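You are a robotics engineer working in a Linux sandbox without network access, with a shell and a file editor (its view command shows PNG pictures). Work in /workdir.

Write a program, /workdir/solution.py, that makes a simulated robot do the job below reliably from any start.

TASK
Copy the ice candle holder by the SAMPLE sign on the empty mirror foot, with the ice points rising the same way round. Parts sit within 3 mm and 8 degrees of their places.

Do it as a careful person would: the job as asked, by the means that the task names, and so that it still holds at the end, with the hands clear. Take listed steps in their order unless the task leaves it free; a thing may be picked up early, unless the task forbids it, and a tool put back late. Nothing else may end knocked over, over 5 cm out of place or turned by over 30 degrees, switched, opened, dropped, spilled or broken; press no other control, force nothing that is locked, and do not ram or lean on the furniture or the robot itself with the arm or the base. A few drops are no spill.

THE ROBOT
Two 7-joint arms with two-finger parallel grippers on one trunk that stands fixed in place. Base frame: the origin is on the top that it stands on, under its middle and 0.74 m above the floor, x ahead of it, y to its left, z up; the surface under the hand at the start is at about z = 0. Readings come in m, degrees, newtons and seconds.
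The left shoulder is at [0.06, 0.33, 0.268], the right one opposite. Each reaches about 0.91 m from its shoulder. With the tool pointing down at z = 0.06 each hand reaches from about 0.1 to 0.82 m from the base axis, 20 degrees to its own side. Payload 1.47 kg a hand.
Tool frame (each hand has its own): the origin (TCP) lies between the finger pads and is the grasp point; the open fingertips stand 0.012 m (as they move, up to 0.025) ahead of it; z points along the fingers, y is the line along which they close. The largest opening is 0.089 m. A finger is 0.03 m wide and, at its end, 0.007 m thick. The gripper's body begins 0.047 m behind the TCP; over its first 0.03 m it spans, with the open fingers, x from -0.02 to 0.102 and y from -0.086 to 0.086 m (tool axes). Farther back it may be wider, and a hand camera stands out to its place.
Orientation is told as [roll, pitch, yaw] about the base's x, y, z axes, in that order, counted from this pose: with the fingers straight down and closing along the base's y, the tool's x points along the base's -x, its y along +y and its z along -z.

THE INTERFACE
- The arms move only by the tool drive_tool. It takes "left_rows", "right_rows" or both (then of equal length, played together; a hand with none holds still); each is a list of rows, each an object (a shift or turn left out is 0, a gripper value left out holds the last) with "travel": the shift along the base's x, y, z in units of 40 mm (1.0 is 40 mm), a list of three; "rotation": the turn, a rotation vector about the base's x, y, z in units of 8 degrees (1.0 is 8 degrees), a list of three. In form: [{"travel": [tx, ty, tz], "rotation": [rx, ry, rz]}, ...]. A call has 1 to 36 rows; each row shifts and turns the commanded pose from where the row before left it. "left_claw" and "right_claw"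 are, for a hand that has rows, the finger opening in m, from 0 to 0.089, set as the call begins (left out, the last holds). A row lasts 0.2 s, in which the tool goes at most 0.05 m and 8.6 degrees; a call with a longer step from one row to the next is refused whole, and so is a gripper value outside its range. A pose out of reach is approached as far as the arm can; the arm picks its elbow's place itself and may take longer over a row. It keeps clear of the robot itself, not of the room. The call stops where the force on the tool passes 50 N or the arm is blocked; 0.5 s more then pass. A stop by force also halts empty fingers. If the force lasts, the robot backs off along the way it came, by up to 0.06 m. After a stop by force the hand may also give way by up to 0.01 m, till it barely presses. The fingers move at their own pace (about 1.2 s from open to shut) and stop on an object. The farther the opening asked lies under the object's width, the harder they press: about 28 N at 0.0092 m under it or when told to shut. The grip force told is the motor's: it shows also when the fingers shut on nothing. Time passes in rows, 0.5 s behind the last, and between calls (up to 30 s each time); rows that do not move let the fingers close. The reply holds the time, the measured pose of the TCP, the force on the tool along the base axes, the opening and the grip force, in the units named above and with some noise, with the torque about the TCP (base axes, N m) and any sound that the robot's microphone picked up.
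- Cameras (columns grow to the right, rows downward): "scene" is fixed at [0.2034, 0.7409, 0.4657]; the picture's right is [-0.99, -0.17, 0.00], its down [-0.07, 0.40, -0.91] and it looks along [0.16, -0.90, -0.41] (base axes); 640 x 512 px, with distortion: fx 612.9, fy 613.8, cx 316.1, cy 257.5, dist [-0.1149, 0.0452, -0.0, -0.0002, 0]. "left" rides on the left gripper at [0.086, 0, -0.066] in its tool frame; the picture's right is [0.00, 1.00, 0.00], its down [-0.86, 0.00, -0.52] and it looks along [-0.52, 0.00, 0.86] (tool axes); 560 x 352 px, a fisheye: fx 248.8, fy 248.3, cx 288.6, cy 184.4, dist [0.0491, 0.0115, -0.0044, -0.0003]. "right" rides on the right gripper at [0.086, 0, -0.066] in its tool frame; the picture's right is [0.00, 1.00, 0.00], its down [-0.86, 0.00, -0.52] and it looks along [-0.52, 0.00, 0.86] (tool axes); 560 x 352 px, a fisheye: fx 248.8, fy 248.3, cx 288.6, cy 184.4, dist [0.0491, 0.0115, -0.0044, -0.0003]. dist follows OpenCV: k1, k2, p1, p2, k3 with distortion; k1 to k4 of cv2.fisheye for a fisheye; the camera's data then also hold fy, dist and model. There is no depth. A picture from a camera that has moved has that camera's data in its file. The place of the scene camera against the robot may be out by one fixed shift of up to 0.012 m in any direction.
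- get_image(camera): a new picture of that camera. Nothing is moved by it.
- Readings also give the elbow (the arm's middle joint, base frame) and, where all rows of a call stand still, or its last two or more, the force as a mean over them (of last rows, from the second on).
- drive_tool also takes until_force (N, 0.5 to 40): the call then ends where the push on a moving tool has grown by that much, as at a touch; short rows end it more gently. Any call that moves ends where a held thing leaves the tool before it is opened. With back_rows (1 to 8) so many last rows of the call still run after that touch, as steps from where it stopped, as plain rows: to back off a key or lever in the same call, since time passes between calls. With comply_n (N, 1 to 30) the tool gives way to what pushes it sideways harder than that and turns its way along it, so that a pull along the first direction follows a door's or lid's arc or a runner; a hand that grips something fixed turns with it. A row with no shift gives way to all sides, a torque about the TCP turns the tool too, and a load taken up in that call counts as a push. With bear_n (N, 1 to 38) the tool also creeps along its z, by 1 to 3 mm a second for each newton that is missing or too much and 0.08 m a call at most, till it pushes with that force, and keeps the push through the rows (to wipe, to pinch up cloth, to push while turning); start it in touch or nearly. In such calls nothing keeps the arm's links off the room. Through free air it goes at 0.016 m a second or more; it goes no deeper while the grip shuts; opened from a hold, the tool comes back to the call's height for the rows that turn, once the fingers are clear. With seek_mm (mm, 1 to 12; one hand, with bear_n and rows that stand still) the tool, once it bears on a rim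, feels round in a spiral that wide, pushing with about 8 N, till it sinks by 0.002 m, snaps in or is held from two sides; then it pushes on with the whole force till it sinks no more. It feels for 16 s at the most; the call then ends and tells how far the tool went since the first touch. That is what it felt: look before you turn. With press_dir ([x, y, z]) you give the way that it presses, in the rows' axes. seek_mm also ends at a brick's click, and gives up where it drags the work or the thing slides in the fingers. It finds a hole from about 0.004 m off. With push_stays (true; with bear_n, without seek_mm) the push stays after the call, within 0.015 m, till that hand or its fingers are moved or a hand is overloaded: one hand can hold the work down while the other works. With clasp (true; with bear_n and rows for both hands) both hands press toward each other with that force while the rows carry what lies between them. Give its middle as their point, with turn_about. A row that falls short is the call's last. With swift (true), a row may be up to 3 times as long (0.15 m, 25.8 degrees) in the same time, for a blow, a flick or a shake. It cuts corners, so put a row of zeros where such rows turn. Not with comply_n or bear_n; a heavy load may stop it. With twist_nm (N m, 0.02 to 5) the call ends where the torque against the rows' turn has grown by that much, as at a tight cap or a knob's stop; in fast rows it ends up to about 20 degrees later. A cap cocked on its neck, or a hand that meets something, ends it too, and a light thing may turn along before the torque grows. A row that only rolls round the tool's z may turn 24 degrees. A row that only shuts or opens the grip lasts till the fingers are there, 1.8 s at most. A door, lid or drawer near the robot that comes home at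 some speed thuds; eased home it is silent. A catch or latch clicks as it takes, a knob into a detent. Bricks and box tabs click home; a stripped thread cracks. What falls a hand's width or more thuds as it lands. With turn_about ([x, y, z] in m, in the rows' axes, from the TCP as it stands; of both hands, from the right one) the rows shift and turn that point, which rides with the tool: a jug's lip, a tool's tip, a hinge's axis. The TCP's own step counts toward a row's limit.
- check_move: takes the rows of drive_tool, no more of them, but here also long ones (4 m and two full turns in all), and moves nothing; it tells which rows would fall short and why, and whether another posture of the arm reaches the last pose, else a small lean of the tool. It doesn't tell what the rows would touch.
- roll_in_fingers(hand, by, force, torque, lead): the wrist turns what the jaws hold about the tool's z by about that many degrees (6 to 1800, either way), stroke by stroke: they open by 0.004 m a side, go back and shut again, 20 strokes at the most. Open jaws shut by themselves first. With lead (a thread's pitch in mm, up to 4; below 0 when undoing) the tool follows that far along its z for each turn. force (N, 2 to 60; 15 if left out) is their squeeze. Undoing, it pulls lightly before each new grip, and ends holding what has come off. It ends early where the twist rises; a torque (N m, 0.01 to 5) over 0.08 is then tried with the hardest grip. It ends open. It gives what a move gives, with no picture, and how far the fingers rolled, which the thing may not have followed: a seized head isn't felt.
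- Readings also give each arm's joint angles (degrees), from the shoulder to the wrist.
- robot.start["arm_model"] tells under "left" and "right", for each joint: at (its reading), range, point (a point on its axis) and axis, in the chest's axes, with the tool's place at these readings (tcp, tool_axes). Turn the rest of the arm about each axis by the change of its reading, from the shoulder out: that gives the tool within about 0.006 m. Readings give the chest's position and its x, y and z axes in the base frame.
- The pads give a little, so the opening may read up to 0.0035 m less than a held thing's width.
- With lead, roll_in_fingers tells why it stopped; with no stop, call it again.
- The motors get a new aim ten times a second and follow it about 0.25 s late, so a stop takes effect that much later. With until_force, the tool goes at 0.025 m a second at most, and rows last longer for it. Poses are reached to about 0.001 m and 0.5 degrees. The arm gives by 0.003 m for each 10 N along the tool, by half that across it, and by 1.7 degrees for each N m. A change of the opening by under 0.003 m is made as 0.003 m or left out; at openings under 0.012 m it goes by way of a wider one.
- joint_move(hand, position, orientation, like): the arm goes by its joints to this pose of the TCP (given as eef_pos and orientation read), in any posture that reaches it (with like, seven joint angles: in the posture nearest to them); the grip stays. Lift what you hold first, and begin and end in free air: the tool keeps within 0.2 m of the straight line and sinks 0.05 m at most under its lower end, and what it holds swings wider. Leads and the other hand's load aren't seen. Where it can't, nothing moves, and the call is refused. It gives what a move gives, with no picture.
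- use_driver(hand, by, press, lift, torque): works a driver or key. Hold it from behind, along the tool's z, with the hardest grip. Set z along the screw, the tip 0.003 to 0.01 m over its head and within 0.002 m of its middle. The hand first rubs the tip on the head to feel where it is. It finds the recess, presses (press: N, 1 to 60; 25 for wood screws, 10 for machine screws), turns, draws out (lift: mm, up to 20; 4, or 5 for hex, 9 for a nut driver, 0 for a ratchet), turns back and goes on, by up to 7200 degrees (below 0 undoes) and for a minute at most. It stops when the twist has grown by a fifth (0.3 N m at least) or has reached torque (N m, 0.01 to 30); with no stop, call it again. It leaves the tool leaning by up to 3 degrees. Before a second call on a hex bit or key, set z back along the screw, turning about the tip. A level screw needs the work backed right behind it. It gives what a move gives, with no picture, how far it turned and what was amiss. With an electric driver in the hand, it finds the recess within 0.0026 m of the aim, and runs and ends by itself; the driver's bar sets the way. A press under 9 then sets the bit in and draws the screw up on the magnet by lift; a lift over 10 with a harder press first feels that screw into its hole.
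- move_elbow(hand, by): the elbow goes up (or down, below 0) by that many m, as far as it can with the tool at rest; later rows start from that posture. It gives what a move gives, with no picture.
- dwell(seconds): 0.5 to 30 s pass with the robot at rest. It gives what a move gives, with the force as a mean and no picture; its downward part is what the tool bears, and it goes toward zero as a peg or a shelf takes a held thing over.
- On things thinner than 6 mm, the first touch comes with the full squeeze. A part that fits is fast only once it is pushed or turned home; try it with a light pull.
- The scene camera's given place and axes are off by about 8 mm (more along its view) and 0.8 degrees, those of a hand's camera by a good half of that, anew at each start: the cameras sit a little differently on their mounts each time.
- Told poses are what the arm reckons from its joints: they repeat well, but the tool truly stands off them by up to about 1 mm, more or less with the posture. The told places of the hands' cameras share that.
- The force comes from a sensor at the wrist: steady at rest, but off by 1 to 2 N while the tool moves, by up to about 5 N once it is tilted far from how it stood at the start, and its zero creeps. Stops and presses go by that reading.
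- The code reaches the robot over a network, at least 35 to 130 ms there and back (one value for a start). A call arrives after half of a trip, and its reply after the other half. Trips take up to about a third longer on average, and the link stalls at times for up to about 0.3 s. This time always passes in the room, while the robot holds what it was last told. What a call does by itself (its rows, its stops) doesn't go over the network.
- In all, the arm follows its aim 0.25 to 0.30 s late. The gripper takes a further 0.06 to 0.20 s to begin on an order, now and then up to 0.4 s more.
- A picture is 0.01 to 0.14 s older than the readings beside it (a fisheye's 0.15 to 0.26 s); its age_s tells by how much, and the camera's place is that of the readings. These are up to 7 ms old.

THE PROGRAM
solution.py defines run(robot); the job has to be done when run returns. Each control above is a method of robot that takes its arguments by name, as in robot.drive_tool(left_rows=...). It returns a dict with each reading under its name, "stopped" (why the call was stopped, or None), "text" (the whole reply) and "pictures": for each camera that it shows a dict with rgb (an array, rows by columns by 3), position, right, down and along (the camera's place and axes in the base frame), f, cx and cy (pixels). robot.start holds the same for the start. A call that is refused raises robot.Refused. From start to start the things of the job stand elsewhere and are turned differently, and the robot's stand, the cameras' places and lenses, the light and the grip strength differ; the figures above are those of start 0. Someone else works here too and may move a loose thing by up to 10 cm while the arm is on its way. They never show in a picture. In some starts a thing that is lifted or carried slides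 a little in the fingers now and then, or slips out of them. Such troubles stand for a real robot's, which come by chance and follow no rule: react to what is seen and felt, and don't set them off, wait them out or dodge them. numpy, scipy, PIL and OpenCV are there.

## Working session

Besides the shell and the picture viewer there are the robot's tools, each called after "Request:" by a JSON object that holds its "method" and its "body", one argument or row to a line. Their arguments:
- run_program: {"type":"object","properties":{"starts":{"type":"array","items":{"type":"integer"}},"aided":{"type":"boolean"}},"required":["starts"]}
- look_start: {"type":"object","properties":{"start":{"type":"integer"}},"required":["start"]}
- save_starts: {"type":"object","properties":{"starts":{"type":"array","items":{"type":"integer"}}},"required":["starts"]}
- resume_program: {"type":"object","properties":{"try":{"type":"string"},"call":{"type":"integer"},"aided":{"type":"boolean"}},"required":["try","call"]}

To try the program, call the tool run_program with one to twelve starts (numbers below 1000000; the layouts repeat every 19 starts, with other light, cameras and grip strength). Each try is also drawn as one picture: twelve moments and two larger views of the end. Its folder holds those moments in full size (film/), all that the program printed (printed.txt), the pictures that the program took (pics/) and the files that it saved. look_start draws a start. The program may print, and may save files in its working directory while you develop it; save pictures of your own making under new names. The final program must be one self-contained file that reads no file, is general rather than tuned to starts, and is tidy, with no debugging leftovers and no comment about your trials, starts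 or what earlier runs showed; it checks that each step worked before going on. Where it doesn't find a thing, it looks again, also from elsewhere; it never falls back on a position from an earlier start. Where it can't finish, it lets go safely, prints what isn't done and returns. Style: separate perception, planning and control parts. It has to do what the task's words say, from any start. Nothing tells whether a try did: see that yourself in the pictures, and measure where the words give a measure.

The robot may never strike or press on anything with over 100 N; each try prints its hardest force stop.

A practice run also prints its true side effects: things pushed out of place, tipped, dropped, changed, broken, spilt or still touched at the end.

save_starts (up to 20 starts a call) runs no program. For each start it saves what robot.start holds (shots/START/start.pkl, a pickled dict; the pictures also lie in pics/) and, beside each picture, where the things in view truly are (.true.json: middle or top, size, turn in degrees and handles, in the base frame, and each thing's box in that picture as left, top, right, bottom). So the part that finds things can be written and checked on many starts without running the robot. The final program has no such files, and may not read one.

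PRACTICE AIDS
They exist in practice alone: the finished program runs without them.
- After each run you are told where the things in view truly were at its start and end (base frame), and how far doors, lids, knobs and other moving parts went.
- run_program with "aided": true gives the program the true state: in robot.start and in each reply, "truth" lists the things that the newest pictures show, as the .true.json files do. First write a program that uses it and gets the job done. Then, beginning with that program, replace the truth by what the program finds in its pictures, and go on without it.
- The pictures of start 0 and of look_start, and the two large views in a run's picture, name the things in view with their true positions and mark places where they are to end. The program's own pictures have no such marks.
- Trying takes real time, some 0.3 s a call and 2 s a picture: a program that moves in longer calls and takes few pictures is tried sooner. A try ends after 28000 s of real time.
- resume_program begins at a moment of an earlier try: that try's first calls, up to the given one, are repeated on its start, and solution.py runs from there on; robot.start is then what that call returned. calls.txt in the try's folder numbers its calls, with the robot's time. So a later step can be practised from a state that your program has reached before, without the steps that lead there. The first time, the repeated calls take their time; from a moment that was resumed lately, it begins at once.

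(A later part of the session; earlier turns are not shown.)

```bash
cd /workdir; wc -l src/*.py dev/*.py; cat src/10_models.py src/20_perception.py
```

```text
   341 src/10_models.py
   660 src/20_perception.py
   352 src/30_planning.py
   274 src/40_control.py
   132 src/50_job.py
    28 dev/base.py
  1759 dev/built.py
    63 dev/core0.py
     7 dev/data.py
    69 dev/debug_tail.py
     5 dev/ed.py
    25 dev/lg.py
    26 dev/lib.py
    10 dev/mont.py
     8 dev/so.py
    41 dev/sv.py
     8 dev/t1.py
    12 dev/t10.py
    12 dev/t11.py
    48 dev/t2.py
    23 dev/t3.py
    16 dev/t4.py
    17 dev/t5.py
    12 dev/t6.py
    10 dev/t7.py
    20 dev/t8.py
    10 dev/t9.py
    29 dev/x1.py
  4017 total
"""Copy the sample ice candle holder onto the empty mirror foot.

The file has five parts: models (geometry of the parts and of the hand), perception,
planning, control, and the job that ties them together.
Lengths are in metres and angles in radians; a pose is a 4 x 4 matrix in the base frame.
"""
from collections import Counter
from contextlib import suppress
from dataclasses import dataclass, replace
from itertools import product

import cv2
import numpy as np
from scipy import ndimage
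from scipy.optimize import least_squares
from scipy.spatial import cKDTree
from scipy.spatial.transform import Rotation

# ======================================================================================
# Models
# ======================================================================================

DEG = np.pi / 180
SIXTH = np.pi / 3
X, Y, Z = np.eye(3)
HANDS = ("left", "right")
SIDE = {"left": 1, "right": -1}
OTHER = {"left": "right", "right": "left"}

BOARD_TOP = 0.008
RACK_SIZE = (0.17, 0.05, 0.015)
RACK_FLOOR = 0.004
RACK_POCKETS = (-0.06, 0.0, 0.06)
STAND_SIZE = (0.06, 0.06, 0.02)
SIGN_SIZE = (0.072, 0.032, 0.028)

POINT_WIDTH = 0.020
POINT_RADIUS = POINT_WIDTH / np.sqrt(3)
POINT_TIP = 0.012
POINT_LENGTHS = (0.042, 0.054, 0.066, 0.078, 0.090, 0.102)
POINT_COLOURS = ("clear", "teal") * 3

FOOT_RADIUS = 0.068
MIRROR_TOP = 0.0105
SOCKET_RING = 0.048
SOCKET_TOP = 0.0202
TUBE_TOP = 0.0245

CUP_RADIUS = 0.0225
CUP_LIP_RADIUS = 0.0229
CUP_HEIGHT = 0.061
CUP_FLOOR = 0.050
PEG_LENGTH = 0.013
LIGHT_RADIUS = 0.019
WAX_RADIUS = 0.018
LIGHT_BODY = 0.018
LIGHT_HEIGHT = 0.039

WIDEST = 0.089
TOOL_DOWN = np.diag([-1.0, 1.0, -1.0])
COLUMN_RADIUS = 0.066
UPPER_ARM = 0.298
FOREARM = 0.351
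FOREARM_KINK = 12.75 * DEG
WRIST_BACK = 0.247
WRIST_OFFSET = 0.076
WRIST_RADIUS = 0.08


class Trouble(Exception):
    """A step did not work; the message tells why."""


def note(*values):
    pass


def unit(v):
    return v / (np.linalg.norm(v, axis=-1, keepdims=True) + 1e-12)


def wrap(angle, period=2 * np.pi):
    return (angle + period / 2) % period - period / 2


def turn(vector):
    return Rotation.from_rotvec(vector).as_matrix()


def turn_vector(matrix):
    return Rotation.from_matrix(matrix).as_rotvec()


def turn_between(a, b):
    """The rotation vector of the shortest turn that takes direction a to direction b."""
    axis = np.cross(a, b)
    return unit(axis) * np.arctan2(np.linalg.norm(axis), a @ b)


def pose_of(position=(0, 0, 0), rotation=np.eye(3)):
    position, rotation = np.asarray(position, float), np.asarray(rotation, float)
    pose = np.zeros(np.broadcast_shapes(position.shape[:-1], rotation.shape[:-2]) + (4, 4))
    pose[..., :3, :3], pose[..., :3, 3], pose[..., 3, 3] = rotation, position, 1
    return pose


def upright(position, yaw=0.0):
    return pose_of(position, turn(yaw * Z))


def inverse(pose):
    return pose_of(-pose[:3, :3].T @ pose[:3, 3], pose[:3, :3].T)


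def to_world(pose, points):
    return np.asarray(points) @ pose[:3, :3].T + pose[:3, 3]


def to_local(pose, points):
    return (np.asarray(points) - pose[:3, 3]) @ pose[:3, :3]


def shifted(pose, shift):
    return pose_of(pose[:3, 3] + shift, pose[:3, :3])


def nudged(pose, change, frame):
    """The pose after a shift and a turn (six numbers, or rows of six) given in a frame."""
    change = np.asarray(change, float)
    return frame @ pose_of(change[..., :3], turn(change[..., 3:])) @ inverse(frame) @ pose


def yaw_of(pose):
    return np.arctan2(pose[1, 0], pose[0, 0])


def tilt_of(pose):
    return np.arccos(np.clip(pose[2, 2], -1, 1))


def flat_distance(a, b):
    return np.linalg.norm(np.asarray(a)[..., :2] - np.asarray(b)[..., :2], axis=-1)


def circle(radius, height, sides):
    """Corners of a regular polygon that has a flat facing along x."""
    angle = (np.arange(sides) - 0.5) * 2 * np.pi / sides
    return np.column_stack([radius * np.cos(angle), radius * np.sin(angle), np.full(sides, height)])


def pieces(start, end, step=0.006):
    """Cut segments of equal length into short ones: middles, half vectors, parent index."""
    count = max(1, round(np.linalg.norm(end[0] - start[0]) / step))
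    share = ((np.arange(count) + 0.5) / count)[None, :, None]
    middle = start[:, None] * (1 - share) + end[:, None] * share
    parent = np.repeat(np.arange(len(start)), count)
    return middle.reshape(-1, 3), (end - start)[parent] / (2 * count), parent


SMOOTH, CREASE, RIDGE = range(3)


@dataclass
class Edges:
    """Short pieces of a model's edges, each with the normals of the two faces at it.

    A SMOOTH edge shows only as outline, a CREASE also as a step in shade,
    and a RIDGE is a narrow rim that shows as a bright line.
    """
    middle: np.ndarray
    half: np.ndarray
    normals: np.ndarray
    kind: np.ndarray

    @classmethod
    def between(cls, start, end, first, second, kind):
        middle, half, parent = pieces(start, end)
        return cls(middle, half, np.stack([first, second], 1)[parent], np.full(len(parent), kind))

    @classmethod
    def loop(cls, corners, kind):
        up = np.tile(Z, (len(corners), 1))
        return cls.between(corners, np.roll(corners, -1, 0), up, up, kind)

    @classmethod
    def joined(cls, groups):
        return cls(*(np.concatenate(arrays) for arrays in zip(*(vars(g).values() for g in groups))))

    @classmethod
    def lathe(cls, profile, sides, rings=CREASE):
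        """The edges of a convex body with this profile of (radius, height), bottom first."""
        corners = [circle(radius, height, sides) for radius, height in profile]
        along = np.roll(circle(1, 0, sides), -1, 0) - circle(1, 0, sides)
        walls = [unit(np.cross(along, high - low)) for low, high in zip(corners, corners[1:])]
        faces = [np.tile(-Z, (sides, 1)), *walls, np.tile(Z, (sides, 1))]
        groups = [cls.between(ring, np.roll(ring, -1, 0), faces[i], faces[i + 1], rings)
                  for i, ring in enumerate(corners) if profile[i][0] > 0]
        groups += [cls.between(low, high, wall, np.roll(wall, 1, 0), CREASE if sides == 6 else SMOOTH)
                   for low, high, wall in zip(corners, corners[1:], walls)]
        return cls.joined(groups)


class Shape:
    """A body round its z axis, with its origin in the middle of its bottom."""

    def __init__(self, profile, sides, edges, grip_band):
        self.radii, self.heights = np.array(profile).T
        self.sides, self.edges, self.grip_band = sides, edges, grip_band
        self.length, self.radius = self.heights[-1], self.radii.max()
        self.centre = Z * self.length / 2
        self.surface = self._surface()

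    def _surface(self, step=0.003):
        outline = np.column_stack([np.r_[0, self.radii, 0], np.r_[0, self.heights, self.length]])
        points = []
        for low, high in zip(outline, outline[1:]):
            for radius, height in np.linspace(low, high, int(np.linalg.norm(high - low) / step) + 1, False):
                ring = circle(radius, height, self.sides)
                points.append(ring)
                if self.sides == 6:
                    points.append(pieces(ring, np.roll(ring, -1, 0))[0])
        return np.vstack(points)

    def depth(self, points):
        """About how deep points (in the body's frame) lie inside it; below zero outside."""
        x, y, z = np.moveaxis(points, -1, 0)
        distance = np.hypot(x, y)
        if self.sides == 6:
            distance = distance * np.cos(wrap(np.arctan2(y, x), SIXTH)) / np.cos(SIXTH / 2)
        sideways = np.interp(z, self.heights, self.radii) - distance
        return np.minimum(sideways, np.minimum(z, self.length - z))


def point_shape(length):
    profile = [(POINT_RADIUS, 0), (POINT_RADIUS, length - POINT_TIP), (0, length)]
    return Shape(profile, 6, Edges.lathe(profile, 6), (0, length - POINT_TIP))


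def cup_shape():
    stem = [(0.009, PEG_LENGTH), (0.012, 0.022), (0.012, 0.038), (0.009, 0.047)]
    profile = [(0.006, 0), (0.006, PEG_LENGTH - 1e-4), *stem, (CUP_RADIUS, 0.0471), (CUP_RADIUS, CUP_HEIGHT)]
    lip = [(CUP_LIP_RADIUS, CUP_HEIGHT - 0.0005), (CUP_LIP_RADIUS, CUP_HEIGHT)]
    edges = Edges.joined([Edges.lathe(stem, 24, SMOOTH), Edges.lathe(lip, 40, SMOOTH)])
    return Shape(profile, 32, edges, (0.047, CUP_HEIGHT))


def light_shape():
    flame = [(0.002, LIGHT_BODY + 1e-4), (0.004, 0.027), (0, LIGHT_HEIGHT)]
    profile = [(LIGHT_RADIUS, 0), (LIGHT_RADIUS, LIGHT_BODY), *flame]
    edges = Edges.lathe([(LIGHT_RADIUS, 0), (WAX_RADIUS, LIGHT_BODY)], 32)
    return Shape(profile, 32, edges, (0, LIGHT_BODY))


def socket_pose(index):
    """Where a seated ice point stands, in the foot's frame."""
    return upright(turn(index * SIXTH * Z) @ [SOCKET_RING, 0, MIRROR_TOP], index * SIXTH)


def foot_shape():
    rim = circle(0.012 / np.cos(SIXTH / 2), SOCKET_TOP - MIRROR_TOP, 6)
    loops = [to_world(socket_pose(i), rim) for i in range(6)]
    loops += [circle(0.0086, TUBE_TOP, 16), circle(0.0662, MIRROR_TOP, 60)]
    edges = Edges.joined([Edges.loop(corners, RIDGE) for corners in loops])
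    profile = [(FOOT_RADIUS, 0), (FOOT_RADIUS, MIRROR_TOP), (0.061, SOCKET_TOP),
               (0.011, SOCKET_TOP + 1e-4), (0.010, TUBE_TOP)]
    return Shape(profile, 72, edges, None)


@dataclass(eq=False)
class Thing:
    """A thing of the job; its pose is None as long as its place is not known."""
    name: str
    shape: Shape
    colour: str
    pose: np.ndarray = None
    seat: np.ndarray = None
    seat_depth: float = 0.0
    seated: bool = False

    @property
    def centre(self):
        return to_world(self.pose, self.shape.centre)

    @property
    def surface(self):
        return to_world(self.pose, self.shape.surface)

    @property
    def is_point(self):
        return self.shape.sides == 6


@dataclass
class Block:
    """A box that stands on the board or the table."""
    pose: np.ndarray
    size: tuple

    def covers(self, points, margin=0.0):
        flat = (np.asarray(points)[..., :2] - self.pose[:2, 3]) @ self.pose[:2, :2]
        return np.all(np.abs(flat) < np.array(self.size[:2]) / 2 + margin, axis=-1)

    @property
    def top_corners(self):
        signs = np.array([[1, 1, 2], [-1, 1, 2], [-1, -1, 2], [1, -1, 2]])
        return to_world(self.pose, signs * self.size / 2)

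    @property
    def surface(self):
        axes = [np.linspace(-0.5, 0.5, int(side / 0.004) + 2) for side in self.size]
        grid = np.stack(np.meshgrid(*axes), -1).reshape(-1, 3)
        outer = (np.abs(grid[:, :2]).max(1) > 0.499) | (grid[:, 2] > 0.499)
        return to_world(self.pose, (grid[outer] + Z / 2) * self.size)


def finger_reach(opening):
    """How far the fingertips stand ahead of the TCP; they swing forward as they close."""
    return np.sqrt(0.055 ** 2 - (0.0355 - (WIDEST - opening) / 2) ** 2) - 0.030


def hand_boxes(opening):
    """The hand as boxes (low corner, high corner) in the tool frame, the fingers first."""
    finger = np.array([[[-0.016, 0.000, -0.045], [0.016, 0.007, 0.000]],
                       [[-0.010, 0.000, -0.045], [0.010, 0.012, -0.008]],
                       [[-0.016, 0.000, -0.058], [0.016, 0.018, -0.038]],
                       [[-0.016, -0.008, -0.076], [0.016, 0.034, -0.052]],
                       [[-0.012, 0.000, -0.110], [0.012, 0.043, -0.066]]])
    finger = finger + [0, opening / 2, finger_reach(opening)]
    fingers = np.stack([finger, np.sort(finger * [1, -1, 1], axis=1)], 1).reshape(-1, 2, 3)
    body = [[[-0.022, -0.054, -0.077], [0.026, 0.054, -0.047]],
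            [[-0.040, -0.054, -0.160], [0.040, 0.054, -0.072]],
            [[-0.058, -0.020, -0.125], [0.000, 0.020, -0.075]],
            [[0.070, -0.016, -0.100], [0.116, 0.016, -0.056]],
            [[0.030, -0.008, -0.130], [0.090, 0.008, -0.078]],
            [[-0.052, -0.056, -0.290], [0.052, 0.056, -0.150]]]
    return np.vstack([fingers, body])


FINGER_BOXES = 10


# ======================================================================================
# Perception
# ======================================================================================

def ramp(value, low, high):
    return np.clip((value - low) / (high - low), 0, 1).astype(np.float32)


def sample(image, pixels):
    """Read an image between its pixels; zero outside."""
    flat = np.asarray(pixels, np.float32).reshape(-1, 2)
    padded = np.pad(flat, ((0, 256 - len(flat) % 256), (0, 0))).reshape(-1, 256, 2)
    values = cv2.remap(image, padded, None, cv2.INTER_LINEAR).reshape(-1, *image.shape[2:])
    return values[:len(flat)].reshape(pixels.shape[:-1] + image.shape[2:])


class Camera:
    """What is learnt of a hand camera: the error of its mount and its colour cast."""

    def __init__(self):
        self.correction = np.zeros(6)
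        self.board_tint, self.wood_tint = np.array([-0.32, -0.035]), np.array([0.43, 0.06])
        self.mounts = []

    def steady_tool(self, told, tool):
        """The tool's pose from the camera's, which is told more finely."""
        self.mounts.append(inverse(told) @ tool)
        mounts = np.array(self.mounts)
        return told @ pose_of(np.median(mounts[:, :3, 3], axis=0),
                              Rotation.from_matrix(mounts[:, :3, :3]).mean().as_matrix())

    def learn_tints(self, views):
        tints = np.vstack([view.tint[view.valid > 0][::7] for view in views])
        for _ in range(3):
            self.board_tint, self.wood_tint = (
                np.median(tints[np.abs(tints - tint).max(1) < 0.2], axis=0)
                for tint in (self.board_tint, self.wood_tint))
        for view in views:
            view.classify()


class View:
    """One picture of a hand camera, with its geometry and its colour classes."""

    def __init__(self, picture, camera, tool, opening):
        axes = Rotation.from_matrix(np.column_stack([picture[k] for k in ("right", "down", "along")]))
        self.told = pose_of(picture["position"], axes.as_matrix())
        self.camera, self.tool, self.opening = camera, camera.steady_tool(self.told, tool), opening
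        self.focus = np.array([picture["f"], picture.get("fy", picture["f"])])
        self.middle = np.array([picture["cx"], picture["cy"]])
        self.bend = np.r_[np.asarray(picture["dist"], float)[3::-1], 1]
        self.rgb = cv2.GaussianBlur(np.asarray(picture["rgb"], np.float32), (0, 0), 0.6)
        red, green, blue = np.moveaxis(np.log(self.rgb + 4), -1, 0)
        self.tint = np.dstack([red - blue, green - (red + blue) / 2])
< truncated lines 426-749 >
...h in sight")
        centre = np.r_[GRID[:, :, 0, :2][np.unravel_index(score.argmax(), score.shape)], BOARD_TOP]
        distance = flat_distance(GRID[:, :, 0], centre)
        discs.append((np.sum(hull.share["teal"][distance < FOOT_RADIUS] > 0.6), centre))
        score[distance < 1.8 * FOOT_RADIUS] = 0
    return [centre for _, centre in sorted(discs, key=lambda disc: disc[0])]


def read_sample(hull, centre, points):
    """How the sample is built: the bearing of its shortest point and the way round (+1 or -1)."""
    bearings = np.arange(0, 360, 2) * DEG
    views, best = nearest_views(hull.views, centre + 0.06 * Z, 8), {}
    for way in (1, -1):
        scores = sum(outline_scores(point, np.array([upright(centre, bearing) @ socket_pose(way * rank)
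                                                     for bearing in bearings]), views)
                     for rank, point in enumerate(points))
        best[way] = (scores.max(), bearings[scores.argmax()])
    way = max(best, key=best.get)
    if best[way][0] < 1.08 * best[-way][0]:
        raise Trouble("the order of the sample's points is not clear")
    return best[way][1], way


def resting_poses(thing):
    """The ways in which a thing can rest on level ground, with its middle over the origin."""
    shape = thing.shape
    lean = np.pi / 2 - np.arctan2(shape.radius - shape.radii[0], shape.heights[shape.radii.argmax()] + 1e-9)
    turns = [np.eye(3)] + [turn(yaw * Z) @ turn(lean * Y) for yaw in np.arange(0, 360, 15) * DEG]
    if not thing.is_point:
        turns.append(turn(np.pi * Y))
    poses = []
    for rotation in turns:
        middle = rotation @ shape.centre
        poses.append(pose_of([-middle[0], -middle[1], -(shape.surface @ rotation[2]).min()], rotation))
    return poses


def guess_poses(hull, thing, places, count=7):
    """The resting poses over the given places at which a thing fills the carved room best."""
    shape, random = thing.shape, np.random.default_rng(0)
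    reach = shape.radius + 0.012
    cloud = random.uniform([-reach, -reach, -0.012], [reach, reach, shape.length + 0.012], (4000, 3))
    depth = shape.depth(cloud)
    inner, shell = cloud[depth > 0.001][:80], cloud[(depth < -0.004) & (depth > -0.011)][:120]
    guesses = []
    for pose in resting_poses(thing):
        around = to_world(pose, shell)
        inside, around = places[:, None] + to_world(pose, inner), places[:, None] + around[around[:, 2] > 0.002]
        if thing.colour == "purple":
            score = hull.read("solid", inside).mean(1) - hull.read("solid", around).mean(1)
            score *= ramp(hull.read("purple", inside).mean(1), 0.03, 0.15)
        else:
            score = (hull.read(thing.colour, inside) ** 2).mean(1) - (hull.read(thing.colour, around) ** 2).mean(1)
        guesses += [(score[i], shifted(pose, places[i])) for i in np.argsort(-score)[:40] if score[i] > 0.15]
    chosen = []
    for _, pose in sorted(guesses, key=lambda guess: -guess[0]):
        if all(np.linalg.norm(to_world(pose, shape.centre) - to_world(other, shape.centre)) > 0.02
               or pose[:3, 2] @ other[:3, 2] < 0.3 for other in chosen):
            chosen.append(pose)
            if len(chosen) == count:
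                break
    return chosen


STANDING = np.array([0.003, 0.003, 0, 0, 0, 0.3])
ANY_WAY = np.array([0.002, 0.002, 0.003, 0.08, 0.08, 0.1])
LEAST_MERIT = 0.6


def stands(pose):
    return tilt_of(pose) < 4 * DEG


def fit_resting(thing, pose, views, screens=()):
    """Fit a resting part by its edges; one that stands keeps its height and stays upright."""
    frame = pose_of(to_world(pose, thing.shape.centre), pose[:3, :3])
    leeway = (0.002, 0.002, 0.0002, 0, 0, 0.2) if stands(pose) else (0.002, 0.002, 0.002, 0.05, 0.05, 0.1)
    return fit_edges(thing.shape, pose, views, leeway, frame, screens)


def settle_guess(thing, guess, views):
    """Refine a rough pose and tell its merit; a standing thing stays upright unless a lean fits better."""
    views = nearest_views(views, to_world(guess, thing.shape.centre), 7)
    pose, score = climb(thing, guess, views, STANDING if stands(guess) else ANY_WAY)
    if stands(guess):
        leaning, leaning_score = climb(thing, pose, views, ANY_WAY * [1, 1, 1, 2, 2, 1])
        if leaning_score > score + 0.12 and tilt_of(leaning) > 8 * DEG:
            pose, score = leaning, leaning_score
    fit = fit_resting(thing, pose, views)
    note("option", replace(thing, pose=fit.pose), score, fit.agreement)
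    return fit.pose, score + fit.agreement


def shows_none(view, points, mask):
    """Whether a view has a good sight of the points and shows something else there."""
    seen = view.sees(points)
    return seen.mean() > 0.8 and sample(mask, view.project(points[seen])).mean() < 0.25


class Scene:
    """All that is known of the things on the table."""

    def __init__(self, columns):
        self.columns = columns
        self.points = [Thing(f"{round(1000 * length)} mm {colour} ice point", point_shape(length), colour,
                             seat_depth=SOCKET_TOP - MIRROR_TOP)
                       for length, colour in zip(POINT_LENGTHS, POINT_COLOURS)]
        cup_seat = pose_of((TUBE_TOP - PEG_LENGTH) * Z)
        self.cup = Thing("candle cup", cup_shape(), "clear", seat=cup_seat, seat_depth=PEG_LENGTH)
        self.light = Thing("tea light", light_shape(), "purple", seat=shifted(cup_seat, CUP_FLOOR * Z),
                           seat_depth=CUP_HEIGHT - CUP_FLOOR)
        self.parts = [*self.points, self.cup, self.light]
        self.foot = Thing("mirror foot", foot_shape(), "clear")
        self.board = self.sample = self.sign = self.stand = None
        self.racks, self.sample_parts = [], []

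    @property
    def seated(self):
        return [part for part in self.parts if part.seated]

    def off_robot(self, points):
        return np.all([flat_distance(points, column) > COLUMN_RADIUS + 0.008 for column in self.columns], axis=0)

    def ground(self, points):
        """The height of the table or the board under the points."""
        return BOARD_TOP * self.board.covers(points)

    def update(self, views):
        """Find everything anew in views from all round the table."""
        self.board = calibrate(views, find_board(views))
        hull = Hull(views)
        self.find_feet(hull)
        self.find_blocks(hull)
        self.find_parts(hull)

    def find_feet(self, hull):
        """Find the sample and the foot to build on, and give each point its socket."""
        discs = find_discs(hull, self.off_robot(GRID[:, :, 0]))
        if self.sample is not None:
            discs.sort(key=lambda disc: -flat_distance(disc, self.sample[:3, 3]))
        centre, sample_centre = discs
        views = nearest_views(hull.views, centre, 8)
        fit = fit_foot(self.foot, upright(centre), views, any_yaw=True)
        note("survey foot", fit.agreement)
        if fit.agreement < 0.1:
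            raise Trouble("the sockets of the foot are not to be made out")
        bearing, way = read_sample(hull, sample_centre, self.points)
        self.sample = upright(sample_centre, bearing)
        standing = [point for point in self.points if point.seated]
        wanted = yaw_of(self.foot.pose) if standing else bearing
        poses = np.array([fit.pose @ upright((0, 0, 0), k * SIXTH) for k in range(6)])
        merit = np.array([0.2 * (abs(wrap(yaw_of(pose) - wanted)) <= SIXTH / 2) for pose in poses])
        merit += sum(outline_scores(point, poses @ point.seat, views) for point in standing)
        self.move_foot(poses[merit.argmax()])
        if not standing:
            for rank, point in enumerate(self.points):
                point.seat = socket_pose(way * rank)
        self.sample_parts = [Thing("sample", part.shape, part.colour, self.sample @ part.seat)
                             for part in self.parts] + [Thing("sample", self.foot.shape, "clear", self.sample)]

    def find_blocks(self, hull):
        """Find the two racks, the cup's stand and the sign."""
        cells = GRID[:, :, 0]
        to_sample = flat_distance(cells, self.sample[:3, 3])
        free = self.board.covers(cells, -0.008)
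        free &= np.minimum(flat_distance(cells, self.foot.centre), to_sample) > FOOT_RADIUS + CELL
        blocks = []
        for size in (RACK_SIZE, RACK_SIZE, STAND_SIZE):
            wood = hull.share["wood"][:, :, layer(BOARD_TOP + size[2])]
            blocks.append(match_block(ramp(wood, 0.5, 0.9) * free, size))
            if blocks[-1]:
                free &= ~blocks[-1].covers(cells, CELL)
        self.racks, self.stand = [rack for rack in blocks[:2] if rack], blocks[2]
        white = ramp(hull.share["clear"][:, :, layer(BOARD_TOP + 0.002)], 0.6, 0.95)
        self.sign = match_block(white * (free & (to_sample < 0.2)), SIGN_SIZE)

    def resting_places(self, hull, thing):
        """Spots on the ground, on a rack or on the foot over which something unexplained shows."""
        cells = GRID[:, :, 0]
        name, least = ("purple", 0.2) if thing.colour == "purple" else (thing.colour, 0.6)
        likely = (hull.share[name][:, :, :layer(0.06)] > least).sum(2) >= 2
        likely &= self.off_robot(cells) & (flat_distance(cells, self.sample[:3, 3]) > FOOT_RADIUS)
        likely &= flat_distance(cells, self.foot.centre) > FOOT_RADIUS
        if self.sign:
            likely &= ~self.sign.covers(cells, CELL)
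        places = cells[likely]
        places[:, 2] = self.ground(places)
        for rack in self.racks:
            places[rack.covers(places), 2] = BOARD_TOP + RACK_SIZE[2]
            for pocket in to_world(rack.pose, np.outer(RACK_POCKETS, X)):
                places[flat_distance(places, pocket) < 0.011, 2] = BOARD_TOP + RACK_FLOOR
        if self.stand:
            places[self.stand.covers(places), 2] = BOARD_TOP + STAND_SIZE[2]
            if thing is self.cup:
                places[flat_distance(places, self.stand.pose[:3, 3]) < 0.008, 2] -= PEG_LENGTH
        return places

    def find_parts(self, hull):
        """Find the loose parts. Each gets the best of its sightings that no better one has claimed."""
        sightings = []
        for part in self.parts:
            if not part.seated:
                part.pose = None
                guesses = guess_poses(hull, part, self.resting_places(hull, part))
                sightings += [(*settle_guess(part, guess, hull.views), part) for guess in guesses]
        for pose, merit, part in sorted(sightings, key=lambda sighting: -sighting[1]):
            axis = to_world(pose, np.linspace(0, part.shape.length, 20)[:, None] * Z)
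            claimed = any(other.shape.depth(to_local(other.pose, axis)).max() > 0 for other in self.others(part))
            if part.pose is None and merit > LEAST_MERIT and not claimed:
                part.pose = pose

    def watch(self, view):
        """Make sure that the things in sight are still where they were."""
        things = [(thing.name, thing.surface[::5], view.masks["solid"])
                  for thing in (*self.parts, self.foot, self.sample_parts[-1]) if thing.pose is not None]
        things += [("rack, stand or sign", block.surface[::5], 1 - view.masks["board"]) for block in self.blocks]
        for name, points, mask in things:
            if np.linalg.norm(points[0] - view.eye) < 0.4 and shows_none(view, points, mask):
                raise Trouble(f"the {name} is no longer where it was")

    def follow_foot(self, views, load=()):
        """Refine the foot's pose from close views."""
        fit = fit_foot(self.foot, self.foot.pose, views, [*self.others(None), *load])
        note("foot", (fit.pose - self.foot.pose)[:3, 3] * 1000, yaw_of(inverse(self.foot.pose) @ fit.pose) / DEG, fit.agreement)
        if fit.agreement < 0.2:
            raise Trouble("the mirror foot is no longer where it was")
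        self.move_foot(fit.pose)

    def shows_seated(self, part, views):
        """Whether the views show a part in its seat."""
        seat = self.seat_pose(part)
        fit = fit_edges(part.shape, seat, views, (0.001, 0.001, 0.002, 0.02, 0.02, 0.03), None, self.others(part))
        off = np.linalg.norm(to_world(fit.pose, part.shape.centre) - to_world(seat, part.shape.centre))
        note("seated?", part, fit.agreement, off * 1000, tilt_of(fit.pose) / DEG, outline_scores(part, fit.pose[None], views))
        return fit.agreement > 0.2 and off < 0.003 and tilt_of(fit.pose) < 8 * DEG

    def seat_pose(self, part):
        return self.foot.pose @ part.seat

    def move_foot(self, pose):
        self.foot.pose = pose
        for part in self.seated:
            part.pose = self.seat_pose(part)

    @property
    def blocks(self):
        return [block for block in (*self.racks, self.stand, self.sign) if block]

    def others(self, thing):
        return [part for part in self.parts + self.sample_parts if part is not thing and part.pose is not None]

    def obstacles(self, without):
        """Points on all surfaces above the ground, the named part aside."""
        clouds = [thing.surface for thing in (*self.others(without), self.foot, *self.blocks)]
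        corners = self.board.top_corners
        return np.vstack(clouds + [np.linspace(a, b, 200) for a, b in zip(corners, np.roll(corners, 1, 0))])


def locate_closely(part, views, screens):
    """A resting part's pose from close views, turned about its axis as nearly as before as its shape allows."""
    pose, score = climb(part, part.pose, views, STANDING if stands(part.pose) else ANY_WAY / 2)
    starts = [pose @ upright((0, 0, 0), yaw) for yaw in (np.arange(4) * 15 * DEG if part.is_point else [0])]
    fit = max((fit_resting(part, start, views, screens) for start in starts), key=lambda fit: fit.agreement)
    note("close", score, fit.agreement, replace(part, pose=fit.pose), "up", fit.pose[2, :3])
    if score < 0.2 or fit.agreement < 0.25:
        raise Trouble(f"the {part.name} is no longer where it was")
    spin = yaw_of(inverse(part.pose) @ fit.pose)
    return fit.pose @ upright((0, 0, 0), wrap(spin, SIXTH) * part.is_point - spin)


def locate_in_hand(part, held, view):
    """A part's pose in the tool frame; between the pads it can only slide along them and pivot."""
    frame = view.tool @ pose_of((finger_reach(view.opening) - 0.008) * Z)
    down, fits = -frame[2, :3] * [1, 0, 1], []
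    for slide, pivot in product((0, 0.004, 0.008), np.array([0, -6, 6, -12, 12]) * DEG):
        start = nudged(view.tool @ held, [*(slide * down), 0, pivot, 0], frame)
        fits.append(fit_edges(part.shape, start, [view], (0.002, 0.001, 0.002, 0.005, 0.05, 0.005), frame))
    best = max(fits, key=lambda fit: fit.agreement + 0.08 * (fit is fits[0]))
    now = inverse(view.tool) @ best.pose
    note("in hand", (now - held)[:3, 3] * 1000, turn_vector(now[:3, :3] @ held[:3, :3].T) / DEG, fits[0].agreement, best.agreement, view.opening, replace(part, pose=best.pose))
    return now if best.agreement > 0.15 else held
```

```bash
cd /workdir; cat src/30_planning.py
```

```text
# ======================================================================================
# Planning
# ======================================================================================

CLEAR_HEIGHT = 0.137
PAD_HALF = 0.015
RELEASE_GAP = 0.008
CAMERA_PLACE = np.array([0.086, 0, -0.066])
WORK_AREA = (0.66, 0.58)


def split_turn(tool):
    """A tool's orientation as a yaw and the lean (a rotation vector) that follows it."""
    lean = turn_between(-Z, tool[:3, 2])
    yaw = yaw_of(turn(-lean) @ tool[:3, :3] @ TOOL_DOWN)
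    return yaw, turn(-yaw * Z) @ lean


def tool_pose(position, yaw, lean=(0, 0, 0)):
    return pose_of(position, turn(yaw * Z) @ turn(lean) @ TOOL_DOWN)


class Reach:
    """Paths for one arm: round its own column, and the way round that its wrist can wind."""

    def __init__(self, shoulder, side):
        self.column, self.height, self.side = np.array([*shoulder[:2], 0]), shoulder[2], side

    def coordinates(self, tool, near=np.pi):
        """Bearing, radius, height, winding of the wrist (its range is 0 to 2 pi) and lean."""
        x, y, z = tool[:3, 3] - self.column
        yaw, lean = split_turn(tool)
        bearing = np.arctan2(y, x)
        return np.r_[bearing, np.hypot(x, y), z, near + wrap(self.side * (yaw - bearing) - near), lean]

    def tool(self, coordinates):
        bearing, radius, height, winding = coordinates[:4]
        position = self.column + [radius * np.cos(bearing), radius * np.sin(bearing), height]
        return tool_pose(position, bearing + self.side * winding, coordinates[4:])

    def path(self, start, wrist, waypoints, stride, sweep):
        """Poses through the waypoints, at most a stride and a sweep apart."""
        poses, here = [start], self.coordinates(start, wrist + np.pi)
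        for waypoint in waypoints:
            there = self.coordinates(waypoint, here[3])
            if abs(there[3] - here[3]) > 25 * DEG:
                there = self.coordinates(waypoint)
            probe = np.array([self.tool(each) for each in np.linspace(here, there, 9)])
            longest = np.linalg.norm(np.diff(probe[:, :3, 3], axis=0), axis=1).max()
            turns = Rotation.from_matrix(probe[:, :3, :3])
            count = int(8.1 * max(longest / stride, (turns[1:] * turns[:-1].inv()).magnitude().max() / sweep)) + 1
            poses += [self.tool(each) for each in np.linspace(here, there, count + 1)[1:]]
            here = there
        return poses

    def posture(self, tool):
        """With the elbow up: the wrist's place, its distance from the shoulder, its bend and its winding."""
        wrist = hub = to_world(tool, -WRIST_BACK * Z)
        for _ in range(3):
            arm = wrist - self.column - self.height * Z
            span, outward = np.linalg.norm(arm), unit((hub - self.column) * [1, 1, 0])
            cosine = (FOREARM ** 2 + span ** 2 - UPPER_ARM ** 2) / (2 * FOREARM * span)
            pitch = np.arctan2(arm[2], arm @ outward) - np.arccos(min(cosine, 1)) - FOREARM_KINK
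            across = unit((np.cos(pitch) * outward + np.sin(pitch) * Z) @ tool[:3, :2])
            wrist = hub - WRIST_OFFSET * tool[:3, :2] @ across
        bend = tool[:3, 2] @ (np.sin(pitch) * outward - np.cos(pitch) * Z)
        return wrist, span, bend, np.arctan2(across[1], across[0])

    def strain(self, tool, room):
        """A cost for poses near the ends of the arm's range, or in which it comes near the robot or the things."""
        wrist, span, bend, winding = self.posture(tool)
        if room.tree.query(wrist, distance_upper_bound=WRIST_RADIUS)[0] < WRIST_RADIUS or wrist[2] < WRIST_RADIUS:
            return np.inf
        if not in_work_area(tool):
            return np.inf
        body = np.vstack([wrist, to_world(tool, [-0.1 * Z, -WRIST_BACK * Z, CAMERA_PLACE])])
        crowding = min(flat_distance(body, column).min() for column in room.scene.columns)
        return (span + 3 * ramp(span, 0.54, 0.65) + 3 * ramp(-bend, -0.35, 0.1) + 4 * ramp(-crowding, -0.2, -0.1) ** 2
                + 2 * ramp(abs(winding), 100 * DEG, 175 * DEG) ** 2 + 6 * max(-self.side * body[2, 1] - 0.03, 0))


def hand_corners(opening):
    picks = np.array(list(product((0, 1), repeat=3)))
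    return hand_boxes(opening)[:, picks, np.arange(3)].reshape(-1, 3)


def fingertip_corners(opening):
    return hand_corners(opening)[:16]


def in_work_area(tool, corners=hand_corners(WIDEST)):
    """Whether the whole hand is over the near part of the table, away from the walls round it."""
    return np.all(np.abs(to_world(tool, corners)[:, :2]) < WORK_AREA)


def box_distance(points, boxes):
    """The least signed distance from any of the points to any of the boxes."""
    least = np.inf
    for low, high in boxes:
        excess = np.maximum(low - points, points - high)
        outside = np.sqrt((np.maximum(excess, 0) ** 2).sum(1))
        least = min(least, np.where(outside > 0, outside, excess.max(1)).min(initial=np.inf))
    return least


class Room:
    """The free space round the things, for moving one part."""

    AMPLE = 0.012

    def __init__(self, scene, part):
        self.scene = scene
        self.cloud = scene.obstacles(part)
        self.tree = cKDTree(self.cloud)

    def clearance(self, tool, opening):
        """The gap between the hand and the things (AMPLE at most); below zero if it meets the ground."""
        boxes, corners = hand_boxes(opening), to_world(tool, hand_corners(opening))
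        above = corners[:, 2] - self.scene.ground(corners)
        if above.min() < 0.001 or above[8 * FINGER_BOXES:].min() < 0.008:
            return -1.0
        if not self.scene.off_robot(corners[corners[:, 2] < 0.1]).all():
            return -1.0
        points = to_local(tool, self.cloud[self.cloud[:, 2] > corners[:, 2].min() - self.AMPLE])
        low, high = boxes.min((0, 1)) - self.AMPLE, boxes.max((0, 1)) + self.AMPLE
        points = points[np.all((points > low) & (points < high), axis=1)]
        fingers = box_distance(points[np.abs(points[:, 0]) < 0.03], boxes[:FINGER_BOXES])
        body = box_distance(points[points[:, 2] < -0.03], boxes[FINGER_BOXES:])
        return min(fingers, body - 0.004, self.AMPLE)

    def free_spots(self, near, count=4):
        """Level places with room round them, to set a part down on that comes from near by."""
        spots = GRID[::3, ::3, 0].reshape(-1, 3).copy()
        spots = spots[(spots[:, 0] > 0.24) & (spots[:, 0] < 0.54) & (np.abs(spots[:, 1]) < 0.32)]
        board = self.scene.board
        spots = spots[(board.covers(spots, -0.03) | ~board.covers(spots, 0.04)) & (flat_distance(spots, near) > 0.04)]
        spots[:, 2] = self.scene.ground(spots)
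        room = cKDTree(self.cloud[self.cloud[:, 2] > BOARD_TOP + 0.001, :2]).query(spots[:, :2])[0]
        merit = np.minimum(room, 0.06) + 0.015 * board.covers(spots) - 0.04 * flat_distance(spots, near)
        merit[room < 0.03] = -np.inf
        for column in self.scene.columns:
            merit[flat_distance(spots, column) < 0.25] = -np.inf
        chosen = []
        while len(chosen) < count and np.isfinite(merit.max()):
            chosen.append(spots[merit.argmax()])
            merit[flat_distance(spots, chosen[-1]) < 0.08] = -np.inf
        return chosen


def tightness(clearance):
    return 4 * (1 - clearance / Room.AMPLE) ** 3


def raised(tool, opening, load=None):
    """The pose straight above this one in which the hand and its load clear everything."""
    points = hand_corners(opening) if load is None else np.vstack([hand_corners(opening), load])
    return shifted(tool, max(CLEAR_HEIGHT - to_world(tool, points)[:, 2].min(), 0) * Z)


def survey_poses(side, attempt):
    """Tool poses from which one hand's camera sees its half of the table; others at each attempt."""
    lookouts = ((0.22, 0.12, 10), (0.20, 0.03, 80), (0.38, 0.0, 90), (0.34, 0.25, 110),
                (0.32, 0.14, 180), (0.52, 0.14, 190), (0.38, 0.37, 240))
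    shift = np.array([0.015, 0.02, -0.012]) * (attempt % 3)
    return [tool_pose(([x, y, 0.3] + shift) * [1, side, 1], side * (yaw + 8 * (attempt % 4)) * DEG, 15 * DEG * Y)
            @ pose_of(-CAMERA_PLACE) for x, y, yaw in lookouts]


def side_views(point, tool):
    """Tool poses near this one from which the camera sees a point from another direction."""
    level = tool_pose(point * [1, 1, 0], split_turn(tool)[0])
    poses = [level @ pose_of([-0.04, sideways, 0]) for sideways in (0.06, -0.06)]
    poses += [tool @ pose_of([0, sideways, -0.1]) for sideways in (0.05, -0.05, 0)]
    return [raised(pose, WIDEST) for pose in poses]


@dataclass
class Grasp:
    """The tool's pose in the part's frame, the width held and the opening before."""
    pose: np.ndarray
    width: float
    opening: float
    cost: float

    @property
    def lowest(self):
        """How near the fingers come to the plane of the part's bottom."""
        return to_world(self.pose, fingertip_corners(self.width))[:, 2].min()


def held_length(shape, pose, width):
    """The length over which the pads touch a part."""
    heights = np.arange(*shape.grip_band, 0.0005)
    x, _, z = to_local(pose, heights[:, None] * Z).T
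    return 0.0005 * np.sum((np.abs(x) < PAD_HALF) & (z < finger_reach(width)) & (z > finger_reach(width) - 0.04))


def grips_from_above(part):
    """Ways to take an upright part: across its flats, the hand leaning more or less along the pads."""
    shape = part.shape
    width = POINT_WIDTH if part.is_point else 2 * shape.radius
    if part.is_point:
        yaws, leans, depths = (np.arange(6) + 0.5) * SIXTH, (0, 15, -15, 30, -30, 45, -45), (0.022, 0.017, 0.013)
    else:
        yaws, leans = np.arange(24) * 15 * DEG, (0, 20, -20)
        depths = (0.013,) if shape.grip_band[0] > 0 else (0.009, 0.013)
    for yaw, lean, depth in product(yaws, np.array(leans) * DEG, depths):
        pose = tool_pose((shape.grip_band[1] - depth) * Z, yaw, lean * Y)
        slide = 0.6 * PAD_HALF * np.sin(lean)
        yield pose @ pose_of([-slide, 0, -finger_reach(width)]), width, abs(lean) * (2.5 if part.is_point else 8)


def grips_from_the_side(part, scene):
    """Ways to take a lying part: pads level, the hand leaning along it, fingertips near the ground."""
    shape, axis = part.shape, part.pose[:3, 2]
    level = np.cross(Z, axis) @ part.pose[:3, :3]
    roll = np.arctan2(level[1], level[0]) - np.pi / 2
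    if part.is_point:
        roll -= wrap(roll, SIXTH / 2)
    across_flats = part.is_point and abs(wrap(roll + np.pi / 2, SIXTH)) < DEG
    width = POINT_WIDTH if across_flats else 2 * shape.radius
    heights = np.arange(shape.grip_band[0] + 0.007, shape.grip_band[1], 0.005)
    for yaw, lean, height in product((roll, roll + np.pi), np.arange(-120, 121, 10) * DEG, heights):
        pose = tool_pose(height * Z, yaw, lean * Y)
        down = part.pose[:3, :3] @ pose[:3, 2]
        if down[2] > -0.45:
            continue
        tool = part.pose @ pose @ pose_of(-finger_reach(width) * Z)
        tips = to_world(tool, fingertip_corners(width + 0.008))
        floor = np.maximum(scene.ground(tips), to_world(part.pose, height * Z)[2] - 0.018)
        up = unit(np.cross(axis, tool[:3, 1]))
        tool = shifted(tool, up / up[2] * (0.0015 - (tips[:, 2] - floor).min()))
        yield inverse(part.pose) @ tool, width, 0.0


def find_grasps(part, room):
    """All grasps with which the open hand fits round the part where it is."""
    grasps = []
    for pose, width, cost in grips_from_above(part) if is_upright(part) else grips_from_the_side(part, room.scene):
        length = held_length(part.shape, pose, width)
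        if length < (0.009 if part.is_point else 0.006):
            continue
        if box_distance(to_local(pose, part.shape.surface), hand_boxes(width)[6:]) < 0.002:
            continue
        cost += 80 * max(0.02 - length, 0) + 2 * (1 + (part.pose @ pose)[2, 2])
        choices = []
        for gap, penalty in ((0.018, 0), (0.010, 0.4), (0.005, 1.2)):
            clearance = room.clearance(part.pose @ pose, width + gap)
            if clearance > 0.0005:
                choices.append(Grasp(pose, width, width + gap, cost + penalty + tightness(clearance)))
            if clearance > 0.008 or clearance < -0.007:
                break
        if choices:
            grasps.append(min(choices, key=lambda grasp: grasp.cost))
    return sorted(grasps, key=lambda grasp: grasp.cost)


def is_upright(part):
    return tilt_of(part.pose) < 40 * DEG


SEAT, STAND, LAY = "seat", "stand", "lay"


@dataclass
class Transfer:
    """One part taken with one grasp to its seat, or to a free spot to stand or lie there."""
    part: Thing
    hand: str
    grasp: Grasp
    origin: np.ndarray
    goal: np.ndarray
    purpose: str
    cost: float

    def lifted(self, pose):
        """The tool's pose that holds the part high above this pose of it."""
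        return raised(pose @ self.grasp.pose, self.grasp.width, to_local(self.grasp.pose, self.part.shape.surface))

    def way_there(self):
        pick = self.origin @ self.grasp.pose
        return [raised(pick, WIDEST), pick]

    def way_on(self):
        return [self.lifted(self.origin), self.lifted(self.goal), self.goal @ self.grasp.pose]

    def likeness(self):
        """Keys that are the same for transfers that begin, or end, in a like posture."""
        return [(self.hand, end, *np.rint(tool[:2, 3] / 0.1), *np.rint(3 * tool[:2, 2]), *np.rint(tool[:2, 1]))
                for end, tool in enumerate((self.origin @ self.grasp.pose, self.goal @ self.grasp.pose))]


def goals_for(scene, part, grasp, purpose, spots):
    """The poses in which a part may be let go from this grasp."""
    if purpose == SEAT:
        if grasp.lowest < part.seat_depth + (-0.003 if part is scene.light else 0.002):
            return []
        count = 6 if part.is_point else 24
        return [scene.seat_pose(part) @ upright((0, 0, 0), k * 2 * np.pi / count) for k in range(count)]
    if purpose == STAND:
        return [upright(spot, yaw) for spot in spots for yaw in np.arange(12) * 30 * DEG if grasp.lowest > 0.003]
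    roll = np.pi - np.arctan2(part.pose[2, 1], part.pose[2, 0])
    roll -= wrap(roll, SIXTH) * part.is_point
    return [shifted(pose, spot) @ upright((0, 0, 0), roll) for spot in spots for pose in resting_poses(part)[1:25:2]]


def plan_transfers(room, part, grasps, purpose, reaches):
    """Transfers that seat the part, stand it up or lay it elsewhere."""
    scene, spots = room.scene, room.free_spots(part.centre)
    transfers, known, used = [], {}, 0
    for grasp in grasps:
        pick = part.pose @ grasp.pose
        at_pick = {hand: reach.strain(pick, room) for hand, reach in reaches.items()}
        drop = max(part.seat_depth + 0.002 - grasp.lowest, 0) * (purpose == SEAT)
        before = len(transfers)
        for goal in goals_for(scene, part, grasp, purpose, spots):
            place = shifted(goal @ grasp.pose, drop * Z)
            key = np.rint(place * 1000).astype(int).tobytes()
            if key not in known:
                clearance = room.clearance(place, grasp.width + RELEASE_GAP)
                fits = clearance > (0.0015 if purpose == SEAT else 0.005)
                known[key] = {hand: tightness(clearance) + 2 * (1 + place[2, 2]) + reach.strain(place, room)
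                              for hand, reach in reaches.items() if fits}
            way = 2 * flat_distance(pick[:3, 3], place[:3, 3]) + 0.1 * (1 - pick[:3, 1] @ place[:3, 1])
            for hand, at_place in known[key].items():
                cost = grasp.cost + at_pick[hand] + at_place + way
                if np.isfinite(cost):
                    transfers.append(Transfer(part, hand, grasp, part.pose, goal, purpose, cost))
        used += len(transfers) > before
        if used == 90:
            break
    return transfers


def next_try(touches, tool):
    """The sideways offset at which to try a seat next, given the offsets and heights of the misses so far.

    The search spreads from the spot where the part slid deepest, and farther along the camera's view than across.
    """
    offsets, heights = np.array([offset for offset, _ in touches]), np.array([height for _, height in touches])
    centre = offsets[heights.argmin()] * (np.ptp(heights) > 0.0007)
    axes = turn(split_turn(tool)[0] * Z)
    spots = 0.0012 * np.array([(i + j % 2 / 2, 0.87 * j, 0) for i, j in product(range(-5, 6), repeat=2)]) @ axes.T
    spots = spots[cKDTree(offsets).query(spots)[0] > 0.0006]
    return spots[np.linalg.norm((spots - 1.3 * centre) @ axes * [0.65, 1, 0], axis=1).argmin()]


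def purposes_for(scene, part):
    """What is best done with a part, best first. A lying cup has no safe stand but its seat."""
    return (SEAT, STAND) if is_upright(part) else (SEAT, STAND, LAY) if part is scene.cup else (STAND, LAY)
```

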